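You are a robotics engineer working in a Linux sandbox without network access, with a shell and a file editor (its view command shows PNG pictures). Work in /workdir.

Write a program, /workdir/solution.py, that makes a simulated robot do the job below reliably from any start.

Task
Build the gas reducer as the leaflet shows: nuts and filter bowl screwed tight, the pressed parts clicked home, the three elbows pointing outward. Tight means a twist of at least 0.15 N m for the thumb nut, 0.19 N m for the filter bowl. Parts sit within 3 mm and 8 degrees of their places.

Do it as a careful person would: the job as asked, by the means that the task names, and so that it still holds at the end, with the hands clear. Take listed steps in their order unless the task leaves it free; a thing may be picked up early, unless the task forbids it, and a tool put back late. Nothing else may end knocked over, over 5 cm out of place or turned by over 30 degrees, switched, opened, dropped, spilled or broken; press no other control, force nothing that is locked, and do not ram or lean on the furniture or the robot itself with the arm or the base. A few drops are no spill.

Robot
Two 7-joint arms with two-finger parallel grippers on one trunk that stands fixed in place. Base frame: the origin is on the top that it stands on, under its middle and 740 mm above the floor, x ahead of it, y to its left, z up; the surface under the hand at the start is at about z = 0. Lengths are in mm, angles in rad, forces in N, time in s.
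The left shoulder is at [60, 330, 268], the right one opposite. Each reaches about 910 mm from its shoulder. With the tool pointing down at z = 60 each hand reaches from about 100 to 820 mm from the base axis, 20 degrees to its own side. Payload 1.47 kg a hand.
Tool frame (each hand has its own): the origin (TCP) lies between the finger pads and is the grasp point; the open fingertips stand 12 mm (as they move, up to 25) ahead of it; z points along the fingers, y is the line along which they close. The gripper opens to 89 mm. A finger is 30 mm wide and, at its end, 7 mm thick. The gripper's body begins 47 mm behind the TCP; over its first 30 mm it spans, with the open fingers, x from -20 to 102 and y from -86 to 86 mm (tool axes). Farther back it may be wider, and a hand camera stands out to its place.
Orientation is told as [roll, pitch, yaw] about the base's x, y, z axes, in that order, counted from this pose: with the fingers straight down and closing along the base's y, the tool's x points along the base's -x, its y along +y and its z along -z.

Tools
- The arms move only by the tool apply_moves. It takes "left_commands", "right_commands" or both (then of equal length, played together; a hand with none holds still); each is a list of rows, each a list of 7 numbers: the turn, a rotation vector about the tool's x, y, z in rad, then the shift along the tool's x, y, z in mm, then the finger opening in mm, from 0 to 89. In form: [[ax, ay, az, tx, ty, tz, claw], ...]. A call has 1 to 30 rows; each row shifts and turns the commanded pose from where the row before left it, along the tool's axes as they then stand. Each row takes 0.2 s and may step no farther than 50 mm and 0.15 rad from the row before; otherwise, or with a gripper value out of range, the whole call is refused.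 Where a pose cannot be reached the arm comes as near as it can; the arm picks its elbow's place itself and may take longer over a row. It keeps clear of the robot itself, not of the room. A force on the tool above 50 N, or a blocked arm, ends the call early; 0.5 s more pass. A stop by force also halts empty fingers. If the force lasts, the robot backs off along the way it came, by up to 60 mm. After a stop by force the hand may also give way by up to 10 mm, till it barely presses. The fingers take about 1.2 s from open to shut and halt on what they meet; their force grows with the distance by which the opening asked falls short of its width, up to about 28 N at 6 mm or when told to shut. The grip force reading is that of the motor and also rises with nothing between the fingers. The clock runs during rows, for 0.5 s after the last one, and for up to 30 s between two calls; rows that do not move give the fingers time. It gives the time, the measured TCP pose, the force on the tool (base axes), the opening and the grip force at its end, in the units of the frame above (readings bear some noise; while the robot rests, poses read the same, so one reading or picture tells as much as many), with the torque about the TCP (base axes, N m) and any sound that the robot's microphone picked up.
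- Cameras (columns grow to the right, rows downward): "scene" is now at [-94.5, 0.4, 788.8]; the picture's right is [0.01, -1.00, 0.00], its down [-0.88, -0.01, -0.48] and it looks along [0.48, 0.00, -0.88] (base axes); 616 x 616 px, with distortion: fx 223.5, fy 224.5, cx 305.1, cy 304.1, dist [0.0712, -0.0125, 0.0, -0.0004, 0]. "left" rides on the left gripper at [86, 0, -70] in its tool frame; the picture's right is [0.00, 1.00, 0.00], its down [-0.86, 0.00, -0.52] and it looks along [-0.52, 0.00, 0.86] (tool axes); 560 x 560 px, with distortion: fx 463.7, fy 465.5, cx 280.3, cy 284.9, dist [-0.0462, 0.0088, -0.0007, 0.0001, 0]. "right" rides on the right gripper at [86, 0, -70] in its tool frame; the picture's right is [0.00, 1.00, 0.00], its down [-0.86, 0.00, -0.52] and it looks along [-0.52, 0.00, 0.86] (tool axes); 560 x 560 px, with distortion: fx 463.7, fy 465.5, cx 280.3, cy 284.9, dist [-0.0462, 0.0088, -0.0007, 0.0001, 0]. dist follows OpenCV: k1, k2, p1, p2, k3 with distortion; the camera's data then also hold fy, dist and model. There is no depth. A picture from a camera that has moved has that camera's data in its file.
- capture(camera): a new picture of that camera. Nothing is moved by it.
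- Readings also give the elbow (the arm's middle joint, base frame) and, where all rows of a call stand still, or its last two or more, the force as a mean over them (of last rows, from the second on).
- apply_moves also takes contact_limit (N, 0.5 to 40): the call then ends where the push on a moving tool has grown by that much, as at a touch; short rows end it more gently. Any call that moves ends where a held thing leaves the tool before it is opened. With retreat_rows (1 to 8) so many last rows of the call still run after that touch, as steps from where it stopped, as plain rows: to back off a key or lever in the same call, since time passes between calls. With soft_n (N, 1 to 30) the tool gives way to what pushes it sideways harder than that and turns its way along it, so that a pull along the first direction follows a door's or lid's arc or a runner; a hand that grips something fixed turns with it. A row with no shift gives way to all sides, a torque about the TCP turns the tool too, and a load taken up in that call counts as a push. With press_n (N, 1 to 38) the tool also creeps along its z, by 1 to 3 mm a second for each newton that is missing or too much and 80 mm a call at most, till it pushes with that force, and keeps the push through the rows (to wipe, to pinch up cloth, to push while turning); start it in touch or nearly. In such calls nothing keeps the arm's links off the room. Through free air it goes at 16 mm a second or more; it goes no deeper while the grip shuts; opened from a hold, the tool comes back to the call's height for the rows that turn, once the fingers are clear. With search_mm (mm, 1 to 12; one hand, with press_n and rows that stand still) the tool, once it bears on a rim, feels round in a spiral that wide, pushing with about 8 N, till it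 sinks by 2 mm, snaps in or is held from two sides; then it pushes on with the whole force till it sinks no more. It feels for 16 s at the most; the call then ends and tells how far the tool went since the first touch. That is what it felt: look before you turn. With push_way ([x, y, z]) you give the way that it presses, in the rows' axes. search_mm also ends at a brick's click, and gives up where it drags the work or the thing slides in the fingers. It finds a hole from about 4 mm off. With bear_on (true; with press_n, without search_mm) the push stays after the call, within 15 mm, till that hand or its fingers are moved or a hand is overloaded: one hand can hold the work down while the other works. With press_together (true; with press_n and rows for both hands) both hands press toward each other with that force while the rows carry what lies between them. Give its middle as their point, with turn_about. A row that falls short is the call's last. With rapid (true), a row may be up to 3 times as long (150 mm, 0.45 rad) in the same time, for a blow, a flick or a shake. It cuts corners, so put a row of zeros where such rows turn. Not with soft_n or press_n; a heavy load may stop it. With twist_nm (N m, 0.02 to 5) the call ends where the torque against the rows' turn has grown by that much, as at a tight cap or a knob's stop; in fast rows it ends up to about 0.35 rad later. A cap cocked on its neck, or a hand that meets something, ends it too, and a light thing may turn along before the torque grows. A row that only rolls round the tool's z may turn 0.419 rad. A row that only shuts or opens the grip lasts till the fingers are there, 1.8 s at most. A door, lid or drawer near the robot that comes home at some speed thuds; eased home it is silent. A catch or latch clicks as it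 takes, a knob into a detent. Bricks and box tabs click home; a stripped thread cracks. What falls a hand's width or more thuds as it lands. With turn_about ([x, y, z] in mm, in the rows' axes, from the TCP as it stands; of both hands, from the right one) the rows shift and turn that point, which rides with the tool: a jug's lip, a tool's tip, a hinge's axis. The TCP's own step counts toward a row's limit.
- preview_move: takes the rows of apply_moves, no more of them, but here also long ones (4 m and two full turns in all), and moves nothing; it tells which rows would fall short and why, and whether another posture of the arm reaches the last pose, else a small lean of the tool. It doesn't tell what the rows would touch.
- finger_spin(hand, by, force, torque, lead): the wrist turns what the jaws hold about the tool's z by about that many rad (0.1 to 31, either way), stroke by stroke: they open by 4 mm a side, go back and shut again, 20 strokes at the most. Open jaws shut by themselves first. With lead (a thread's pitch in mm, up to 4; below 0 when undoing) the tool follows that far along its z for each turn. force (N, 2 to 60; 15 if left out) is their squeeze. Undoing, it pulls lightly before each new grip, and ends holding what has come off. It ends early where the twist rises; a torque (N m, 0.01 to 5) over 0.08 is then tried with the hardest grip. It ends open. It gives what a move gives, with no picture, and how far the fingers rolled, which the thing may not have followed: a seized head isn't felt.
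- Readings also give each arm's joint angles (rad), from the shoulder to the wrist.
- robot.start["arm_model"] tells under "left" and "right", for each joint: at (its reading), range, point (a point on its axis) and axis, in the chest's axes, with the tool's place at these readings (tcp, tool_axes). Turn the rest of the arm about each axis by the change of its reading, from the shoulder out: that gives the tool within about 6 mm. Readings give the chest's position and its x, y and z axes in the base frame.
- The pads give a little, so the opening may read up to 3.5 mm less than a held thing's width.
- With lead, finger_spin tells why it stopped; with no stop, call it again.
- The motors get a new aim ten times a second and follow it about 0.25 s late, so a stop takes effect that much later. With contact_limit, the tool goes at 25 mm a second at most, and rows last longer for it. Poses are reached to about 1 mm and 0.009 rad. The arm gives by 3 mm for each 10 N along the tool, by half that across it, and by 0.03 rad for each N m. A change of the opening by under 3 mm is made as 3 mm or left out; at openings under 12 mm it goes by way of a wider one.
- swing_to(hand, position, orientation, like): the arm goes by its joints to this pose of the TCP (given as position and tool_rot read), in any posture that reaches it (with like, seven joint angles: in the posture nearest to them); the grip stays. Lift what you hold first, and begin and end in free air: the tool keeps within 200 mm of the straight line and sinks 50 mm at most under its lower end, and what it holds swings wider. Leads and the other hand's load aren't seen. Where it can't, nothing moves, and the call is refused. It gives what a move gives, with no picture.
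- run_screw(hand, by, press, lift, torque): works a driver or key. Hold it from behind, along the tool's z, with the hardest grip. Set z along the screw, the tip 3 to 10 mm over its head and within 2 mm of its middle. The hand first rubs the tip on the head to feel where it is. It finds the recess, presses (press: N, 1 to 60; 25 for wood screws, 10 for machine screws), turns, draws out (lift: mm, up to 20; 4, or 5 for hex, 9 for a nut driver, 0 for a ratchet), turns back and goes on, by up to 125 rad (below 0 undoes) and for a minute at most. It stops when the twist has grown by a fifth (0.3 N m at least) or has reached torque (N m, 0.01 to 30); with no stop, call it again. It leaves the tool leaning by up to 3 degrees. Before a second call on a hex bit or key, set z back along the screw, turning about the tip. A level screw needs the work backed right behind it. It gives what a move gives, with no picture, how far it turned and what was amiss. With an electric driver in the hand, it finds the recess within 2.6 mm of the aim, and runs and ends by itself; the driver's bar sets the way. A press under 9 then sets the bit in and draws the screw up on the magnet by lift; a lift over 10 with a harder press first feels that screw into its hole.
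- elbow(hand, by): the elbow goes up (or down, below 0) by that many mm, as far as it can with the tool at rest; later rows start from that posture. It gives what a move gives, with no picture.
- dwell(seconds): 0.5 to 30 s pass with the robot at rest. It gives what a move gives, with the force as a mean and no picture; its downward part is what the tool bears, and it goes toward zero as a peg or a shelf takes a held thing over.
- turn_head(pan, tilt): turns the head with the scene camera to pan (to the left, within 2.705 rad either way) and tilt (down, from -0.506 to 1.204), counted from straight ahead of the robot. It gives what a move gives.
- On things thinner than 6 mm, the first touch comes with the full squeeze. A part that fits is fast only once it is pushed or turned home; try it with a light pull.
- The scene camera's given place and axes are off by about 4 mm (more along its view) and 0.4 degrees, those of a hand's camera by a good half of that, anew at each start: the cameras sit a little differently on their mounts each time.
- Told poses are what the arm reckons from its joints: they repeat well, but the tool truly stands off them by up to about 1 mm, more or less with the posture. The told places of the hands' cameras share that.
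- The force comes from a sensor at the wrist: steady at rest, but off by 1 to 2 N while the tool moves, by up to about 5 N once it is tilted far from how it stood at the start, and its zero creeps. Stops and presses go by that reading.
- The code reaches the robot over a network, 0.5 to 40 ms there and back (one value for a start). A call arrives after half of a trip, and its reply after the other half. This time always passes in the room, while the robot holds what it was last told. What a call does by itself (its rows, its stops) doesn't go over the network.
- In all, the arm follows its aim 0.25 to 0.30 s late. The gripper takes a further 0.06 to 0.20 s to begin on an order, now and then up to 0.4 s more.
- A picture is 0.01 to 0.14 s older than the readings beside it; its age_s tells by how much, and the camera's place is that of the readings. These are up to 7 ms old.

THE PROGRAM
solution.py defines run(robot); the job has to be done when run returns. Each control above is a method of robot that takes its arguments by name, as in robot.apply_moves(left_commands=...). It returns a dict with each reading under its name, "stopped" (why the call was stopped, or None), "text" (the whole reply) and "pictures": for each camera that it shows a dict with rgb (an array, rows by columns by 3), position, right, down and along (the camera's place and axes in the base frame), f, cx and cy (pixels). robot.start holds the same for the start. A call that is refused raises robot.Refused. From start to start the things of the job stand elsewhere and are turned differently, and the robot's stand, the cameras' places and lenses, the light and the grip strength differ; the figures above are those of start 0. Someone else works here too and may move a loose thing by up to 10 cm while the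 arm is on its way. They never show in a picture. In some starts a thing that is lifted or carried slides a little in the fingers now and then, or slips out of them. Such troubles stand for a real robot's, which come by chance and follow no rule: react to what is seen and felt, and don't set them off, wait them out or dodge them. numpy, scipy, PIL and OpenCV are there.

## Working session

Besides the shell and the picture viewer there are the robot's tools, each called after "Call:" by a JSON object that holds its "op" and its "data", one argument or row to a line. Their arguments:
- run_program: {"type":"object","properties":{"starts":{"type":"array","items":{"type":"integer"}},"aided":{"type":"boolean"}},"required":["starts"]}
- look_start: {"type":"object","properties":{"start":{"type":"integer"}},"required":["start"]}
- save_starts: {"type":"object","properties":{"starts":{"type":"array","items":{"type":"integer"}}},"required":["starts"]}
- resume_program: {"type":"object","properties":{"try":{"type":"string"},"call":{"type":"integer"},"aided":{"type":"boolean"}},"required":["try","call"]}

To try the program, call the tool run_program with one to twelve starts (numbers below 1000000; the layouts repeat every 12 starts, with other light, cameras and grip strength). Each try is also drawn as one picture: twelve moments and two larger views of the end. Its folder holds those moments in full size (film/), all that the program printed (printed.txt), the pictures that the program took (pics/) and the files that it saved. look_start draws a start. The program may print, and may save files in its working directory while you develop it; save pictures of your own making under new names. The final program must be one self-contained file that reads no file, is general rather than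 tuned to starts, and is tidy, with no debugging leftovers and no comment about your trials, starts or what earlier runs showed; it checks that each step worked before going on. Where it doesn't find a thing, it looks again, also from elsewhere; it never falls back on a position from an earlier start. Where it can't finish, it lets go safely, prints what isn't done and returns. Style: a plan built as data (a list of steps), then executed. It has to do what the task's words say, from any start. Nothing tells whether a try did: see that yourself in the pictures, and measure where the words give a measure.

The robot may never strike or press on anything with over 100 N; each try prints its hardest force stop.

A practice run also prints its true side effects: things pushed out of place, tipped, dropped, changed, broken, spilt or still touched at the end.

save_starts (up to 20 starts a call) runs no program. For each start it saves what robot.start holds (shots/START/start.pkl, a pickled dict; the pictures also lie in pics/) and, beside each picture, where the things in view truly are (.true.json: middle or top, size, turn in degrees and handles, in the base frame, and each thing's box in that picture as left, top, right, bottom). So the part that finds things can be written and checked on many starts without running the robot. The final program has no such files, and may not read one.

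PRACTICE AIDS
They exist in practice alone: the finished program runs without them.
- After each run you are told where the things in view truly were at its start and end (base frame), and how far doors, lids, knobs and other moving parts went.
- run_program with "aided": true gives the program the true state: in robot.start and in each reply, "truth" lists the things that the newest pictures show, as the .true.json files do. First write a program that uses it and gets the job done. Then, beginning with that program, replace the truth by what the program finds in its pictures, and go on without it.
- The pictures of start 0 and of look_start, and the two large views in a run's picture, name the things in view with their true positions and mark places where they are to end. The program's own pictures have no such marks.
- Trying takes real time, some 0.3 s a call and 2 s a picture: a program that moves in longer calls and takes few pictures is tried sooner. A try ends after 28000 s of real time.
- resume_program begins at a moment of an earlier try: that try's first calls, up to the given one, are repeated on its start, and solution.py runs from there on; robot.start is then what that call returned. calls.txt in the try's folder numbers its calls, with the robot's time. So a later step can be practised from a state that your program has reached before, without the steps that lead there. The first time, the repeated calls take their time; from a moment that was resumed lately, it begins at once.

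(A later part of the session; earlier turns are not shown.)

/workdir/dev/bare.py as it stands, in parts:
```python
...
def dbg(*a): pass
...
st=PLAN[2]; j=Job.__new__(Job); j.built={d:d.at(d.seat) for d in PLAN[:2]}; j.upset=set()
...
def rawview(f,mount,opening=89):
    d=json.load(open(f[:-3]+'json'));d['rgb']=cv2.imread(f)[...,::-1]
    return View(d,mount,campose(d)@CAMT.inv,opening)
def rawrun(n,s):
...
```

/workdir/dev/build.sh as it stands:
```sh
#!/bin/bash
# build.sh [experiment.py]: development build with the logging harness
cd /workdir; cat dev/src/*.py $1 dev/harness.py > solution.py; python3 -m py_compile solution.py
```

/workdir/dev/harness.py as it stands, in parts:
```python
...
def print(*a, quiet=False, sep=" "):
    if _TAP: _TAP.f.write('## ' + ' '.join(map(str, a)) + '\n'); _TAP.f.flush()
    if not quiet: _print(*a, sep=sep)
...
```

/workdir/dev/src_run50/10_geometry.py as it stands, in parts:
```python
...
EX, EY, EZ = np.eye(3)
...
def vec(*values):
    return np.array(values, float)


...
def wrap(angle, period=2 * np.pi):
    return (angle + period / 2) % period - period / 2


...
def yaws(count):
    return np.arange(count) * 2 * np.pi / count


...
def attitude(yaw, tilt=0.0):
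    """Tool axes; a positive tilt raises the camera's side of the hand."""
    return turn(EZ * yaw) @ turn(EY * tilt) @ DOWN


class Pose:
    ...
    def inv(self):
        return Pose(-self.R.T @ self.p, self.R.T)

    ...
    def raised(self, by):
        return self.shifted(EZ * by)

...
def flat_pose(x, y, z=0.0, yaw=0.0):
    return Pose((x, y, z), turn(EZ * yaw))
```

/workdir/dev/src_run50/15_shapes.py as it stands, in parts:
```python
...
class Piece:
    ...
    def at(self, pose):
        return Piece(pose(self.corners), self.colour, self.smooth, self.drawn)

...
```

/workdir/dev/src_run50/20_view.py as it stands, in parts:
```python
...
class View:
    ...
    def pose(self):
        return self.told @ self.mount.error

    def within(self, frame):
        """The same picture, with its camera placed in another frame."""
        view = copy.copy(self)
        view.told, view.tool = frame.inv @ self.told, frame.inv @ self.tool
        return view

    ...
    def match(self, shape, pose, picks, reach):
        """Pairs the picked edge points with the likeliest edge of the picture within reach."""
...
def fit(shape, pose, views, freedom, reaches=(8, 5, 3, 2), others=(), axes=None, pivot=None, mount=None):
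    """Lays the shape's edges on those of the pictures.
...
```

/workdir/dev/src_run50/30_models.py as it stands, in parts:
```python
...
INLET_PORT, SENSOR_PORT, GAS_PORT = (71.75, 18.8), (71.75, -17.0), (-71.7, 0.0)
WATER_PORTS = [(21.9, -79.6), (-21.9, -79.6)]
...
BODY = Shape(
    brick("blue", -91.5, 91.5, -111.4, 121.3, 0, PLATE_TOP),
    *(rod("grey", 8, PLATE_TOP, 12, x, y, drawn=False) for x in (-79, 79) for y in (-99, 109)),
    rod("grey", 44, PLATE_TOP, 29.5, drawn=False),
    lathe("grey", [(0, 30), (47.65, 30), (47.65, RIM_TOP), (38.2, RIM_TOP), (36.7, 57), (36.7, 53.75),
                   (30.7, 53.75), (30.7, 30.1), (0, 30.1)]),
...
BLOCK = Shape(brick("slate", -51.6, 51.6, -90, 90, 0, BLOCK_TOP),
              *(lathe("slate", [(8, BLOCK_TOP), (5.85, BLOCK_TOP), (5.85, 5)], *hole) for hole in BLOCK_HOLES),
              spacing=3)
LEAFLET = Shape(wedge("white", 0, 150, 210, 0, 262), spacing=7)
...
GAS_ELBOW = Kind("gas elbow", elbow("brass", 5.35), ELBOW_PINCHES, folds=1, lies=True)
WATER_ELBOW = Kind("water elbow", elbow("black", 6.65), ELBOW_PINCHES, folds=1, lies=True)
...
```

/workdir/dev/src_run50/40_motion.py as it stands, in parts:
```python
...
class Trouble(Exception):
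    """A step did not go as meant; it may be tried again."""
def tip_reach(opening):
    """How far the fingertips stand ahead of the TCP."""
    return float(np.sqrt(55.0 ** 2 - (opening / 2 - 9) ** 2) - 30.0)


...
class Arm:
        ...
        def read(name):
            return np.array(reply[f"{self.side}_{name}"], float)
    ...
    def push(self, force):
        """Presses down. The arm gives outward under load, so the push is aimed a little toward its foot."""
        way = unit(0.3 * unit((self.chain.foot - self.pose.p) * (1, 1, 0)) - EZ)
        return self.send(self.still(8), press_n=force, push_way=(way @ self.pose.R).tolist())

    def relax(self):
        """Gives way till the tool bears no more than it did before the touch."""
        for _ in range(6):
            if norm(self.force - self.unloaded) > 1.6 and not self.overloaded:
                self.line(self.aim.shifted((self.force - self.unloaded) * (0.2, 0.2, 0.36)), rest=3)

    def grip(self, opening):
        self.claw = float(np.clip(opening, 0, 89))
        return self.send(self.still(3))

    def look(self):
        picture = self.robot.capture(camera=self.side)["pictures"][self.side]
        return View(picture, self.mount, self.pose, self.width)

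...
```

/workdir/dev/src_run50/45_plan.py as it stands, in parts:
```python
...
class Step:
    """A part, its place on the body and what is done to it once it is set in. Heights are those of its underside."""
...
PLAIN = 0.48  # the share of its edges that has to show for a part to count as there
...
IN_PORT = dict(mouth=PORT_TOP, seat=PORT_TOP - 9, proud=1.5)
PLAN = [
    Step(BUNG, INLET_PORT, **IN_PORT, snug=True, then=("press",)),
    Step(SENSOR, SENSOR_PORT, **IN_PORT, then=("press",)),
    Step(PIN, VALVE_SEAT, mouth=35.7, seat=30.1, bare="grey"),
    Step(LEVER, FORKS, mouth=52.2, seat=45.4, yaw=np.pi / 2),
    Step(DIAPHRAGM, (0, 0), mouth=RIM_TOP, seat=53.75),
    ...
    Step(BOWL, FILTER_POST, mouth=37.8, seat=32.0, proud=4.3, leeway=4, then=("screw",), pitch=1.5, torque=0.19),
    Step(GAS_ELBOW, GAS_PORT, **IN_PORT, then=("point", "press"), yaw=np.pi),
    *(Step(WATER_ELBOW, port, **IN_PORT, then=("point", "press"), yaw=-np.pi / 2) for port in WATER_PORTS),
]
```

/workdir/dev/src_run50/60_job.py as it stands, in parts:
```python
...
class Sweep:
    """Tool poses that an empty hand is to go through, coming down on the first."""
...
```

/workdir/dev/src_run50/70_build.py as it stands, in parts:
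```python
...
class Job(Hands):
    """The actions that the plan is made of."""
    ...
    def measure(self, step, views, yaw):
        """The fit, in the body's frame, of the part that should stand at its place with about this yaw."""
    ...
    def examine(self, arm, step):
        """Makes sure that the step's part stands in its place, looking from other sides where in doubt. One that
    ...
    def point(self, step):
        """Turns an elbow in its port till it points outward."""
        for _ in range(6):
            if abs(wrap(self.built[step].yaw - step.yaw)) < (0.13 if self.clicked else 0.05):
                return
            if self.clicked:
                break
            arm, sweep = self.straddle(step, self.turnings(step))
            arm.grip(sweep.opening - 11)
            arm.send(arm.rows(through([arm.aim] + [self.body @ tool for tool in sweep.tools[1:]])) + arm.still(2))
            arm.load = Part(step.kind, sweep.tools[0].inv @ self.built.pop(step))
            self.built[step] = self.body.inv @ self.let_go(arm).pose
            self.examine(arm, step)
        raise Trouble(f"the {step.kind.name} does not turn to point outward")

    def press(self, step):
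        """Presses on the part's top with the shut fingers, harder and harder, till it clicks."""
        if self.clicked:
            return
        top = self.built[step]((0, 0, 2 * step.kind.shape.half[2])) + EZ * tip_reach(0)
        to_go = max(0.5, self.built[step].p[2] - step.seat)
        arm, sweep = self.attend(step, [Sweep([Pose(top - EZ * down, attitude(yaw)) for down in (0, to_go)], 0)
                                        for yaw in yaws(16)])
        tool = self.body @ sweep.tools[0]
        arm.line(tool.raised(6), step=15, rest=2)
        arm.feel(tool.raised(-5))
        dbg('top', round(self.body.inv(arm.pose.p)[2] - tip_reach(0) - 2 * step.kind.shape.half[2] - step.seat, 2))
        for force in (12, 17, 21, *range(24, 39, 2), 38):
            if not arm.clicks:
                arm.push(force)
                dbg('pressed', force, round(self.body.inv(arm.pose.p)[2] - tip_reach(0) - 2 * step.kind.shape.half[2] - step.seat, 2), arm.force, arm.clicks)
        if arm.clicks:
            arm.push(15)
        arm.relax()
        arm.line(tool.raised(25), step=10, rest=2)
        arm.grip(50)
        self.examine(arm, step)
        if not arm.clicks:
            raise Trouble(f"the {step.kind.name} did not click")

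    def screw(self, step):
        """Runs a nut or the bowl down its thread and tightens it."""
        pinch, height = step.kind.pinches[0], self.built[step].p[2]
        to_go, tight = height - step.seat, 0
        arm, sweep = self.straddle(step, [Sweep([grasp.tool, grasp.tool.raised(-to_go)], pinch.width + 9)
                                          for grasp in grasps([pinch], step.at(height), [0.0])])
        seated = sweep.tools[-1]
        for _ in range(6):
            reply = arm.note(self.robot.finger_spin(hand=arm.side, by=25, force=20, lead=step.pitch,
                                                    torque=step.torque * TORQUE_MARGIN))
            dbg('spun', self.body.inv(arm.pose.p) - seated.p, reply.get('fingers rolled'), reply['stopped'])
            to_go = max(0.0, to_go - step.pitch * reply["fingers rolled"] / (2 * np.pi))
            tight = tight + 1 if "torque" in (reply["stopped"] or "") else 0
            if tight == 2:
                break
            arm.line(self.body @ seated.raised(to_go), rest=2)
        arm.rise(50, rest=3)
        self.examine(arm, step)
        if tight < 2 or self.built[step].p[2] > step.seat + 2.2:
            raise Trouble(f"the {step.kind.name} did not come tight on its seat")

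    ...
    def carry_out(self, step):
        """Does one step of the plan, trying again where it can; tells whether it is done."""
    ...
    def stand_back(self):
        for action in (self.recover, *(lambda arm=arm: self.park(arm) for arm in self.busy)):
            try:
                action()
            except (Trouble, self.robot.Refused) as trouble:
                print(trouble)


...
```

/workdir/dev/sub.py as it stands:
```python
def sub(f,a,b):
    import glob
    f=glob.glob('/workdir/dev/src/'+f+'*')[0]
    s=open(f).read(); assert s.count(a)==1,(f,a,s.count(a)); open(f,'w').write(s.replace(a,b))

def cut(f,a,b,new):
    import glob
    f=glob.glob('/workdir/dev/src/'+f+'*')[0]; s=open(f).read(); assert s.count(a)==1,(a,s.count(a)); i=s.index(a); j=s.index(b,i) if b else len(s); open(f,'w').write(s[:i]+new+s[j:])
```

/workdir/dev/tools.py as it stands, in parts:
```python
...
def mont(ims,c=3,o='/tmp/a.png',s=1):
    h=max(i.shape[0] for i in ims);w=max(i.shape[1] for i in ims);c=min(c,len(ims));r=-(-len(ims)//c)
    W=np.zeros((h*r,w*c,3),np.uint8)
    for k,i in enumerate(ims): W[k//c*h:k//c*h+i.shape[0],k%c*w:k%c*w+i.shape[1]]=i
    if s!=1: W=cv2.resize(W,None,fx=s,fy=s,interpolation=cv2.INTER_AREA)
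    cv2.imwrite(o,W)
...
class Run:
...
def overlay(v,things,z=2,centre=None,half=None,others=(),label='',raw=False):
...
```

Call:
{"op": "resume_program", "data": {
  "try": "runs/051_start412302",
  "call": 771,
  "aided": true
}}

```text
start 412302: the program ran to its end; ended at 2092 s after 8 calls; force stops 0; side effects: red elbow1 is still touched; picture: runs/055_start412302/film.png
truly, at the start (base frame, mm): valve lever middle [97.0, 220.0, 4.0], turned -69.0 degrees; diaphragm middle [142.0, 127.0, 11.0], turned 129.0 degrees; main spring middle [386.0, -187.0, 15.0], turned 12.0 degrees; spring seat middle [33.0, 189.0, 7.0], turned -140.0 degrees; reducer cover middle [328.0, 413.0, 27.0], turned -25.0 degrees; filter element middle [357.0, 218.0, 13.0], turned 23.0 degrees; ring magnet middle [522.0, 265.0, 5.0], turned -71.0 degrees; thumb nut middle [428.0, -229.0, 7.0], turned -84.0 degrees; thumb nut middle [521.0, -306.0, 7.0], turned 123.0 degrees; thumb nut middle [418.0, -286.0, 7.0], turned -175.0 degrees; thumb nut middle [134.0, -1.0, 7.0], turned -20.0 degrees; adjuster cap middle [519.0, -362.0, 7.0], turned -65.0 degrees; filter bowl middle [475.0, 117.0, 19.0], turned 113.0 degrees; water elbow middle [385.0, -364.0, 9.0], turned 23.0 degrees; water elbow middle [351.0, -292.0, 9.0], turned -139.0 degrees; temperature sensor middle [125.0, -89.0, 8.0], turned 155.0 degrees
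truly, at the end (base frame, mm): reducer cover middle [345.0, 0.0, 86.0], turned -90.0 degrees; thumb nut middle [306.0, -39.0, 73.0], turned -98.0 degrees; thumb nut middle [384.0, -39.0, 73.0], turned 114.0 degrees; thumb nut middle [306.0, 39.0, 73.0], turned 172.0 degrees; thumb nut middle [384.0, 39.0, 73.0], turned -29.0 degrees; adjuster cap middle [345.0, 0.0, 111.0], turned -66.0 degrees; filter bowl middle [345.0, 88.0, 57.0], turned 119.0 degrees; water elbow middle [385.0, -364.0, 9.0], turned 23.0 degrees; water elbow middle [368.0, -90.0, 49.0], turned -83.0 degrees; gas elbow middle [263.0, 0.0, 49.0], turned -90.0 degrees; temperature sensor middle [417.0, -17.0, 50.0], turned -160.0 degrees; inlet bung middle [417.0, 19.0, 44.0], turned -44.0 degrees; parts plate middle [265.0, -250.0, 7.0], turned -90.0 degrees; leaflet middle [633.0, -52.0, 133.0], turned -89.0 degrees
start [367.3 -79.9  96.1] -179.81 [-0.4 -0.9 -0.7] 0 [([367.0, -91.0, 50.0], -91.0, 0)]
felt [367.2 -79.6  90.5] -180.33 [ 0.  -0.7  0.2] 0 [([368.0, -91.0, 50.0], -84.0, 0)]
push 12 [367.4 -79.6  90.3] -180.33 [-1.6 -0.4 11.3] 0 [([369.0, -90.0, 50.0], -83.0, 0)]
push 17 [367.5 -79.5  90.2] -180.33 [-2.8 -2.1 19.4] 0 [([369.0, -90.0, 50.0], -83.0, 0)]
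push 21 [367.  -79.5  89.1] -180.27 [-3.8 -2.1 23.5] 1 [([368.0, -90.0, 49.0], -83.0, 0)]
real 15s, in calls 15s, pictures 4
```

```bash
cd /workdir && cat > /tmp/t5.py <<'EOF'
__name__='x'; exec(open('/workdir/dev/bare.py').read())
F,mounts,body=rawrun(51,412302)
j.built={d:d.at(d.seat) for d in PLAN[:18]}; st=PLAN[17]
v=rawview('/workdir/runs/051_start412302/pics/832_right.png',mounts['right'],47)
body=fit(BODY,body,[v],(2,2,.7,0,0,.01),(8,5,3,2),[(d.kind.shape,body@p) for d,p in j.built.items()]).pose
ims=[]
for run in (52,53,54,55):
    r=Run(run,412302)
    for i,f in enumerate(r.files):
        v=rawview(f,mounts['right'],0)
        if v.tool.p[2]>92: continue
        v=v.within(body); m=j.measure(st,[v],st.yaw)
        t=[t['yaw']+90 for t in r.shots[i]['truth'] if t['name']=='water elbow' and t['centre'][2]>35]
        print(run,i,t,round(wrap(m.pose.yaw-st.yaw)*57.3,1),round(m.score,2),round(m.shown))
        if (run,i) in((52,2),(55,0)): ims.append(overlay(v,[(st.kind.shape,m.pose)],3,st.at(55).p,100))
mont(ims,2)
EOF
python3 /tmp/t5.py; python3 - <<'EOF'
import glob,re
import numpy as np
R=[]
for f in sorted(glob.glob('/workdir/runs/0[2-4]*/log.txt')):
    name=None;prev=None;pressed=False
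    for l in open(f):
        if l.startswith('## ====='): name=l[9:].strip();pressed=False
        elif name and 'elbow' in name:
            if l.startswith('## pressed'): pressed=True
            m=re.match(r'## measure.* yaw (\S+) (\S+)',l)
            if m:
                y=float(m.group(1))
                if pressed and prev is not None: R.append((prev,y,float(m.group(2)),f[14:28],name)); pressed=False
                prev=y
print(len(R)); print([r for r in R if abs(r[1])>3.5 or abs(r[1]-r[0])>2.5])
EOF
```

```text
52 2 [-1.0] -0.8 0.71 410
52 3 [-1.0] -0.2 0.65 409
52 4 [-1.0] -0.6 0.66 409
52 5 [-1.0] -0.5 0.73 412
52 6 [-1.0] -0.7 0.74 412
52 7 [-1.0] -0.9 0.71 462
53 2 [-1.0] -0.3 0.66 403
53 3 [-1.0] -0.7 0.67 401
53 4 [-1.0] -0.9 0.64 398
53 5 [-1.0] -0.5 0.74 402
53 6 [-1.0] -0.6 0.74 402
53 7 [-1.0] -1.0 0.7 456
54 0 [6.0] 6.5 0.71 404
54 1 [6.0] 6.8 0.7 406
55 0 [6.0] 6.0 0.67 415
55 1 [7.0] 6.6 0.67 399
55 2 [7.0] 6.9 0.68 408
55 3 [7.0] 6.7 0.7 402
148
[(-1.2, -8.2, 0.66, '028_start41/lo', 'gas elbow'), (-0.8, 2.0, 0.67, '028_start41/lo', 'water elbow'), (-2.6, -7.2, 0.62, '028_start44/lo', 'water elbow'), (1.8, -0.9, 0.72, '028_start46/lo', 'water elbow'), (2.3, 3.7, 0.64, '030_start48/lo', 'water elbow'), (1.4, 4.7, 0.65, '034_start76/lo', 'water elbow'), (-2.4, 3.3, 0.66, '034_start78/lo', 'water elbow'), (2.8, 4.2, 0.62, '037_start91/lo', 'water elbow')]
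```

```bash
cd /workdir && cat > /tmp/ed.py <<'EOF'
exec(open('/workdir/dev/sub.py').read())
cut('70', '    def press(self, step):', '    def screw(self, step):', '''    def has_turned(self, arm, step):
        """Whether the elbow under the fingertips shows pointing aside."""
        found = self.measure(step, [arm.look().within(self.body)], step.yaw)
        return found.score > PLAIN and abs(wrap(found.pose.yaw - step.yaw)) > 0.085

    def press(self, step):
        """Presses on the part's top with the shut fingers, harder and harder, till it clicks. An elbow may turn at
        the touch, so its spout is kept in sight."""
        if self.clicked:
            return
        top = self.built[step]((0, 0, 2 * step.kind.shape.half[2])) + EZ * tip_reach(0)
        to_go, watched = max(0.5, self.built[step].p[2] - step.seat), "point" in step.then
        arm, sweep = self.attend(step, [Sweep([Pose(top - EZ * down, attitude(yaw)) for down in (0, to_go)], 0,
                                              4 * watched * (np.cos(yaw - step.yaw) > 0.5)) for yaw in yaws(16)])
        tool = self.body @ sweep.tools[0]
        arm.line(tool.raised(6), step=15, rest=2)
        arm.feel(tool.raised(-5))
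        dbg('top', round(self.body.inv(arm.pose.p)[2] - tip_reach(0) - 2 * step.kind.shape.half[2] - step.seat, 2))
        for force in (6, 12, 17, 21, *range(24, 39, 2), 38):
            turned = watched and not arm.clicks and self.has_turned(arm, step)
            if arm.clicks or turned:
                break
            arm.push(force)
            dbg('pressed', force, round(self.body.inv(arm.pose.p)[2] - tip_reach(0) - 2 * step.kind.shape.half[2] - step.seat, 2), arm.force, arm.clicks)
        if arm.clicks:
            arm.push(15)
        arm.relax()
        arm.line(tool.raised(25), step=10, rest=2)
        arm.grip(50)
        self.examine(arm, step)
        if not arm.clicks:
            raise Trouble(f"the {step.kind.name} {'turned under the fingers' if turned else 'did not click'}")

''')
sub('70', '''"""Turns an elbow in its port till it points outward."""''', '''"""Turns an elbow in its port till it points outward. Once it has clicked, it is only checked."""''')
sub('70', "(0.13 if self.clicked else 0.05)", "(0.14 if self.clicked else 0.05)")
sub('45', '''    Step(GAS_ELBOW, GAS_PORT, **IN_PORT, then=("point", "press"), yaw=np.pi),
    *(Step(WATER_ELBOW, port, **IN_PORT, then=("point", "press"), yaw=-np.pi / 2) for port in WATER_PORTS),''',
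'''    Step(GAS_ELBOW, GAS_PORT, **IN_PORT, then=("point", "press", "point"), yaw=np.pi),
    *(Step(WATER_ELBOW, port, **IN_PORT, then=("point", "press", "point"), yaw=-np.pi / 2) for port in WATER_PORTS),''')
EOF
python3 /tmp/ed.py && python3 - <<'EOF'
__name__='x'; exec(open('/workdir/dev/bare.py').read())
F,mounts,body=rawrun(51,412302)
P=lambda p:f'Pose({p.p.tolist()},{p.R.tolist()})'
open('/workdir/dev/e21.py','w').write(f'''

def run(robot):
    job = Job(robot)
    job.outline = np.array([[-70.0, -600.0], [750.0, -600.0], [750.0, 600.0], [-70.0, 600.0]], np.float32)
    job.fixtures = {{BODY: {P(body)}, BLOCK: flat_pose(265, -250, 0, 0), LEAFLET: flat_pose(537, -54, 0, 0.017)}}
    job.arms[0].mount.error = {P(mounts['left'].error)}
    job.arms[1].mount.error = {P(mounts['right'].error)}
    job.built = {{s: s.at(s.seat) for s in PLAN[:17]}}
    step, arm = PLAN[17], job.arms[1]
    job.built[step] = step.at(step.seat + 1.46, -0.02)
    job.busy, arm.claw = [arm], 0.0
    attend, line, feel = job.attend, arm.line, arm.feel
    def once(obj, name, value):
        old = getattr(obj, name)
        def f(*a, **k):
            setattr(obj, name, old); return value
        setattr(obj, name, f)
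    once(job, "attend", (arm, Sweep([job.body.inv @ arm.pose], 0)))
    once(arm, "line", None); once(arm, "feel", True)
    arm.unloaded = vec(-0.4, -0.9, -0.7)
    for s in PLAN[17:]:
        print(job.carry_out(s))
    job.stand_back()
''')
EOF
dev/build.sh dev/e21.py
```

```text
(no output)
```

Call:
{"op": "resume_program", "data": {
  "try": "runs/051_start412302",
  "call": 772,
  "aided": true
}}

```text
start 412302: the program ran to its end; ended at 2271 s after 112 calls; force stops 0; side effects: none; picture: runs/056_start412302/film.png
truly, at the start (base frame, mm): valve lever middle [97.0, 220.0, 4.0], turned -69.0 degrees; diaphragm middle [142.0, 127.0, 11.0], turned 129.0 degrees; main spring middle [386.0, -187.0, 15.0], turned 12.0 degrees; spring seat middle [33.0, 189.0, 7.0], turned -140.0 degrees; reducer cover middle [328.0, 413.0, 27.0], turned -25.0 degrees; filter element middle [357.0, 218.0, 13.0], turned 23.0 degrees; ring magnet middle [522.0, 265.0, 5.0], turned -71.0 degrees; thumb nut middle [428.0, -229.0, 7.0], turned -84.0 degrees; thumb nut middle [521.0, -306.0, 7.0], turned 123.0 degrees; thumb nut middle [418.0, -286.0, 7.0], turned -175.0 degrees; thumb nut middle [134.0, -1.0, 7.0], turned -20.0 degrees; adjuster cap middle [519.0, -362.0, 7.0], turned -65.0 degrees; filter bowl middle [475.0, 117.0, 19.0], turned 113.0 degrees; water elbow middle [385.0, -364.0, 9.0], turned 23.0 degrees; water elbow middle [351.0, -292.0, 9.0], turned -139.0 degrees; temperature sensor middle [125.0, -89.0, 8.0], turned 155.0 degrees
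truly, at the end (base frame, mm): reducer cover middle [345.0, 0.0, 86.0], turned -90.0 degrees; thumb nut middle [306.0, -39.0, 73.0], turned -98.0 degrees; thumb nut middle [384.0, -39.0, 73.0], turned 114.0 degrees; thumb nut middle [306.0, 39.0, 73.0], turned 172.0 degrees; thumb nut middle [384.0, 39.0, 73.0], turned -29.0 degrees; adjuster cap middle [345.0, 0.0, 111.0], turned -66.0 degrees; filter bowl middle [345.0, 88.0, 57.0], turned 119.0 degrees; water elbow middle [323.0, -90.0, 49.0], turned -89.0 degrees; water elbow middle [367.0, -90.0, 49.0], turned -91.0 degrees; gas elbow middle [263.0, 0.0, 49.0], turned -90.0 degrees; temperature sensor middle [417.0, -17.0, 50.0], turned -160.0 degrees; inlet bung middle [417.0, 19.0, 44.0], turned -44.0 degrees
water elbow: the water elbow turned under the fingers
True
True
real 223s, in calls 200s, pictures 29
```

```bash
cd /workdir && python3 dev/final.py /workdir/solution.py; wc -l solution.py; grep -n -i -E "dbg|truth|open\(|imwrite|pickle" solution.py | head; diff dev/solution_run50.py solution.py
```

```text
unused __call__
unused __matmul__
2505 lines
2504 solution.py
1813:def room_to_open(tool, width, slack, things):
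1912:                    room = room_to_open(change @ tool, width, SLACKS[-1], things) if extra < np.inf else 0
2034:        slack = next((s for s in SLACKS if room_to_open(arm.pose, arm.width, s, things) > 2), SLACKS[-1])
2087:            if (room_to_open(tool, arm.width, SLACKS[-1], things) > 0 and arm.chain.reaches(tool, things)
2258:            if room_to_open(tool, arm.width, 0, self.things()) < -0.5:
1436,1437c1436,1437
<     Step(GAS_ELBOW, GAS_PORT, **IN_PORT, then=("point", "press"), yaw=np.pi),
<     *(Step(WATER_ELBOW, port, **IN_PORT, then=("point", "press"), yaw=-np.pi / 2) for port in WATER_PORTS),
---
>     Step(GAS_ELBOW, GAS_PORT, **IN_PORT, then=("point", "press", "point"), yaw=np.pi),
>     *(Step(WATER_ELBOW, port, **IN_PORT, then=("point", "press", "point"), yaw=-np.pi / 2) for port in WATER_PORTS),
2394c2394
<         """Turns an elbow in its port till it points outward."""
---
>         """Turns an elbow in its port till it points outward. Once it has clicked, it is only checked."""
2396c2396
<             if abs(wrap(self.built[step].yaw - step.yaw)) < (0.13 if self.clicked else 0.05):
---
>             if abs(wrap(self.built[step].yaw - step.yaw)) < (0.14 if self.clicked else 0.05):
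2407a2408,2412
>     def has_turned(self, arm, step):
>         """Whether the elbow under the fingertips shows pointing aside."""
>         found = self.measure(step, [arm.look().within(self.body)], step.yaw)
>         return found.score > PLAIN and abs(wrap(found.pose.yaw - step.yaw)) > 0.085
> 
2409c2414,2415
<         """Presses on the part's top with the shut fingers, harder and harder, till it clicks."""
---
>         """Presses on the part's top with the shut fingers, harder and harder, till it clicks. An elbow may turn at
>         the touch, so its spout is kept in sight."""
2413,2415c2419,2421
<         to_go = max(0.5, self.built[step].p[2] - step.seat)
<         arm, sweep = self.attend(step, [Sweep([Pose(top - EZ * down, attitude(yaw)) for down in (0, to_go)], 0)
<                                         for yaw in yaws(16)])
---
>         to_go, watched = max(0.5, self.built[step].p[2] - step.seat), "point" in step.then
>         arm, sweep = self.attend(step, [Sweep([Pose(top - EZ * down, attitude(yaw)) for down in (0, to_go)], 0,
>                                               4 * watched * (np.cos(yaw - step.yaw) > 0.5)) for yaw in yaws(16)])
2419,2421c2425,2429
<         for force in (12, 17, 21, *range(24, 39, 2), 38):
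<             if not arm.clicks:
<                 arm.push(force)
---
>         for force in (6, 12, 17, 21, *range(24, 39, 2), 38):
>             turned = watched and not arm.clicks and self.has_turned(arm, step)
>             if arm.clicks or turned:
>                 break
>             arm.push(force)
2429c2437
<             raise Trouble(f"the {step.kind.name} did not click")
---
>             raise Trouble(f"the {step.kind.name} {'turned under the fingers' if turned else 'did not click'}")
```

```bash
cd /workdir && cp solution.py dev/solution_run57.py && rm -rf dev/src_run57 && cp -r dev/src dev/src_run57 && sed -n 2385,2504p solution.py
```

```text
        """Ways to turn an elbow in its port outward, wholly or in part."""
        height, error = self.built[step].p[2], wrap(self.built[step].yaw - step.yaw)
        shares = (0, 0.3, 0.5, 0.7) if abs(error) > 0.4 else (0,)
        for pinch, yaw, aside, left in itertools.product(step.kind.pinches[:2], yaws(2), (0, 6, -6, 10, -10), shares):
            hold = grasp_at(Pose(), pinch, yaw, 0.0, aside).tool
            yield Sweep([step.at(height, angle) @ hold for angle in np.linspace(error, error * left, 8)],
                        pinch.width + 7, 6 * left + abs(aside) / 10 + 2 * step.kind.pinches.index(pinch))

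    def point(self, step):
        """Turns an elbow in its port till it points outward. Once it has clicked, it is only checked."""
        for _ in range(6):
            if abs(wrap(self.built[step].yaw - step.yaw)) < (0.14 if self.clicked else 0.05):
                return
            if self.clicked:
                break
            arm, sweep = self.straddle(step, self.turnings(step))
            arm.grip(sweep.opening - 11)
            arm.send(arm.rows(through([arm.aim] + [self.body @ tool for tool in sweep.tools[1:]])) + arm.still(2))
            arm.load = Part(step.kind, sweep.tools[0].inv @ self.built.pop(step))
            self.built[step] = self.body.inv @ self.let_go(arm).pose
            self.examine(arm, step)
        raise Trouble(f"the {step.kind.name} does not turn to point outward")

    def has_turned(self, arm, step):
        """Whether the elbow under the fingertips shows pointing aside."""
        found = self.measure(step, [arm.look().within(self.body)], step.yaw)
        return found.score > PLAIN and abs(wrap(found.pose.yaw - step.yaw)) > 0.085

    def press(self, step):
        """Presses on the part's top with the shut fingers, harder and harder, till it clicks. An elbow may turn at
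        the touch, so its spout is kept in sight."""
        if self.clicked:
            return
        top = self.built[step]((0, 0, 2 * step.kind.shape.half[2])) + EZ * tip_reach(0)
        to_go, watched = max(0.5, self.built[step].p[2] - step.seat), "point" in step.then
        arm, sweep = self.attend(step, [Sweep([Pose(top - EZ * down, attitude(yaw)) for down in (0, to_go)], 0,
                                              4 * watched * (np.cos(yaw - step.yaw) > 0.5)) for yaw in yaws(16)])
        tool = self.body @ sweep.tools[0]
        arm.line(tool.raised(6), step=15, rest=2)
        arm.feel(tool.raised(-5))
        for force in (6, 12, 17, 21, *range(24, 39, 2), 38):
            turned = watched and not arm.clicks and self.has_turned(arm, step)
            if arm.clicks or turned:
                break
            arm.push(force)
        if arm.clicks:
            arm.push(15)
        arm.relax()
        arm.line(tool.raised(25), step=10, rest=2)
        arm.grip(50)
        self.examine(arm, step)
        if not arm.clicks:
            raise Trouble(f"the {step.kind.name} {'turned under the fingers' if turned else 'did not click'}")

    def screw(self, step):
        """Runs a nut or the bowl down its thread and tightens it."""
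        pinch, height = step.kind.pinches[0], self.built[step].p[2]
        to_go, tight = height - step.seat, 0
        arm, sweep = self.straddle(step, [Sweep([grasp.tool, grasp.tool.raised(-to_go)], pinch.width + 9)
                                          for grasp in grasps([pinch], step.at(height), [0.0])])
        seated = sweep.tools[-1]
        for _ in range(6):
            reply = arm.note(self.robot.finger_spin(hand=arm.side, by=25, force=20, lead=step.pitch,
                                                    torque=step.torque * TORQUE_MARGIN))
            to_go = max(0.0, to_go - step.pitch * reply["fingers rolled"] / (2 * np.pi))
            tight = tight + 1 if "torque" in (reply["stopped"] or "") else 0
            if tight == 2:
                break
            arm.line(self.body @ seated.raised(to_go), rest=2)
        arm.rise(50, rest=3)
        self.examine(arm, step)
        if tight < 2 or self.built[step].p[2] > step.seat + 2.2:
            raise Trouble(f"the {step.kind.name} did not come tight on its seat")

    def recover(self):
        """Frees the hands after something has gone wrong."""
        for arm in self.busy:
            self.last_seen = arm.pose.p * (1, 1, 0)
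            self.withdraw(arm)
            if arm.load:
                self.put_aside(arm)

    def carry_out(self, step):
        """Does one step of the plan, trying again where it can; tells whether it is done."""
        self.last_seen, self.tried = self.body(step.at(0).p), []
        for attempt in range(ATTEMPTS):
            try:
                if attempt:
                    self.recover()
                for arm in self.busy:
                    if arm.drift > 1.3 or attempt > 2:
                        self.park(arm)
                if step not in self.built:
                    self.set_in(step)
                for action in step.then:
                    getattr(self, action)(step)
                return True
            except (Trouble, self.robot.Refused) as trouble:
                print(f"{step.kind.name}: {trouble}")
                self.upset.add(step.kind)
        return False

    def stand_back(self):
        for action in (self.recover, *(lambda arm=arm: self.park(arm) for arm in self.busy)):
            try:
                action()
            except (Trouble, self.robot.Refused) as trouble:
                print(trouble)


def run(robot):
    job, to_do = Job(robot), list(PLAN)
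    try:
        job.prepare()
        while to_do and job.carry_out(to_do[0]):
            to_do.pop(0)
    except (Trouble, robot.Refused) as trouble:
        print(trouble)
    job.stand_back()
    print("Not done: " + ", ".join(step.kind.name for step in to_do) if to_do else "The gas reducer is built.")
```

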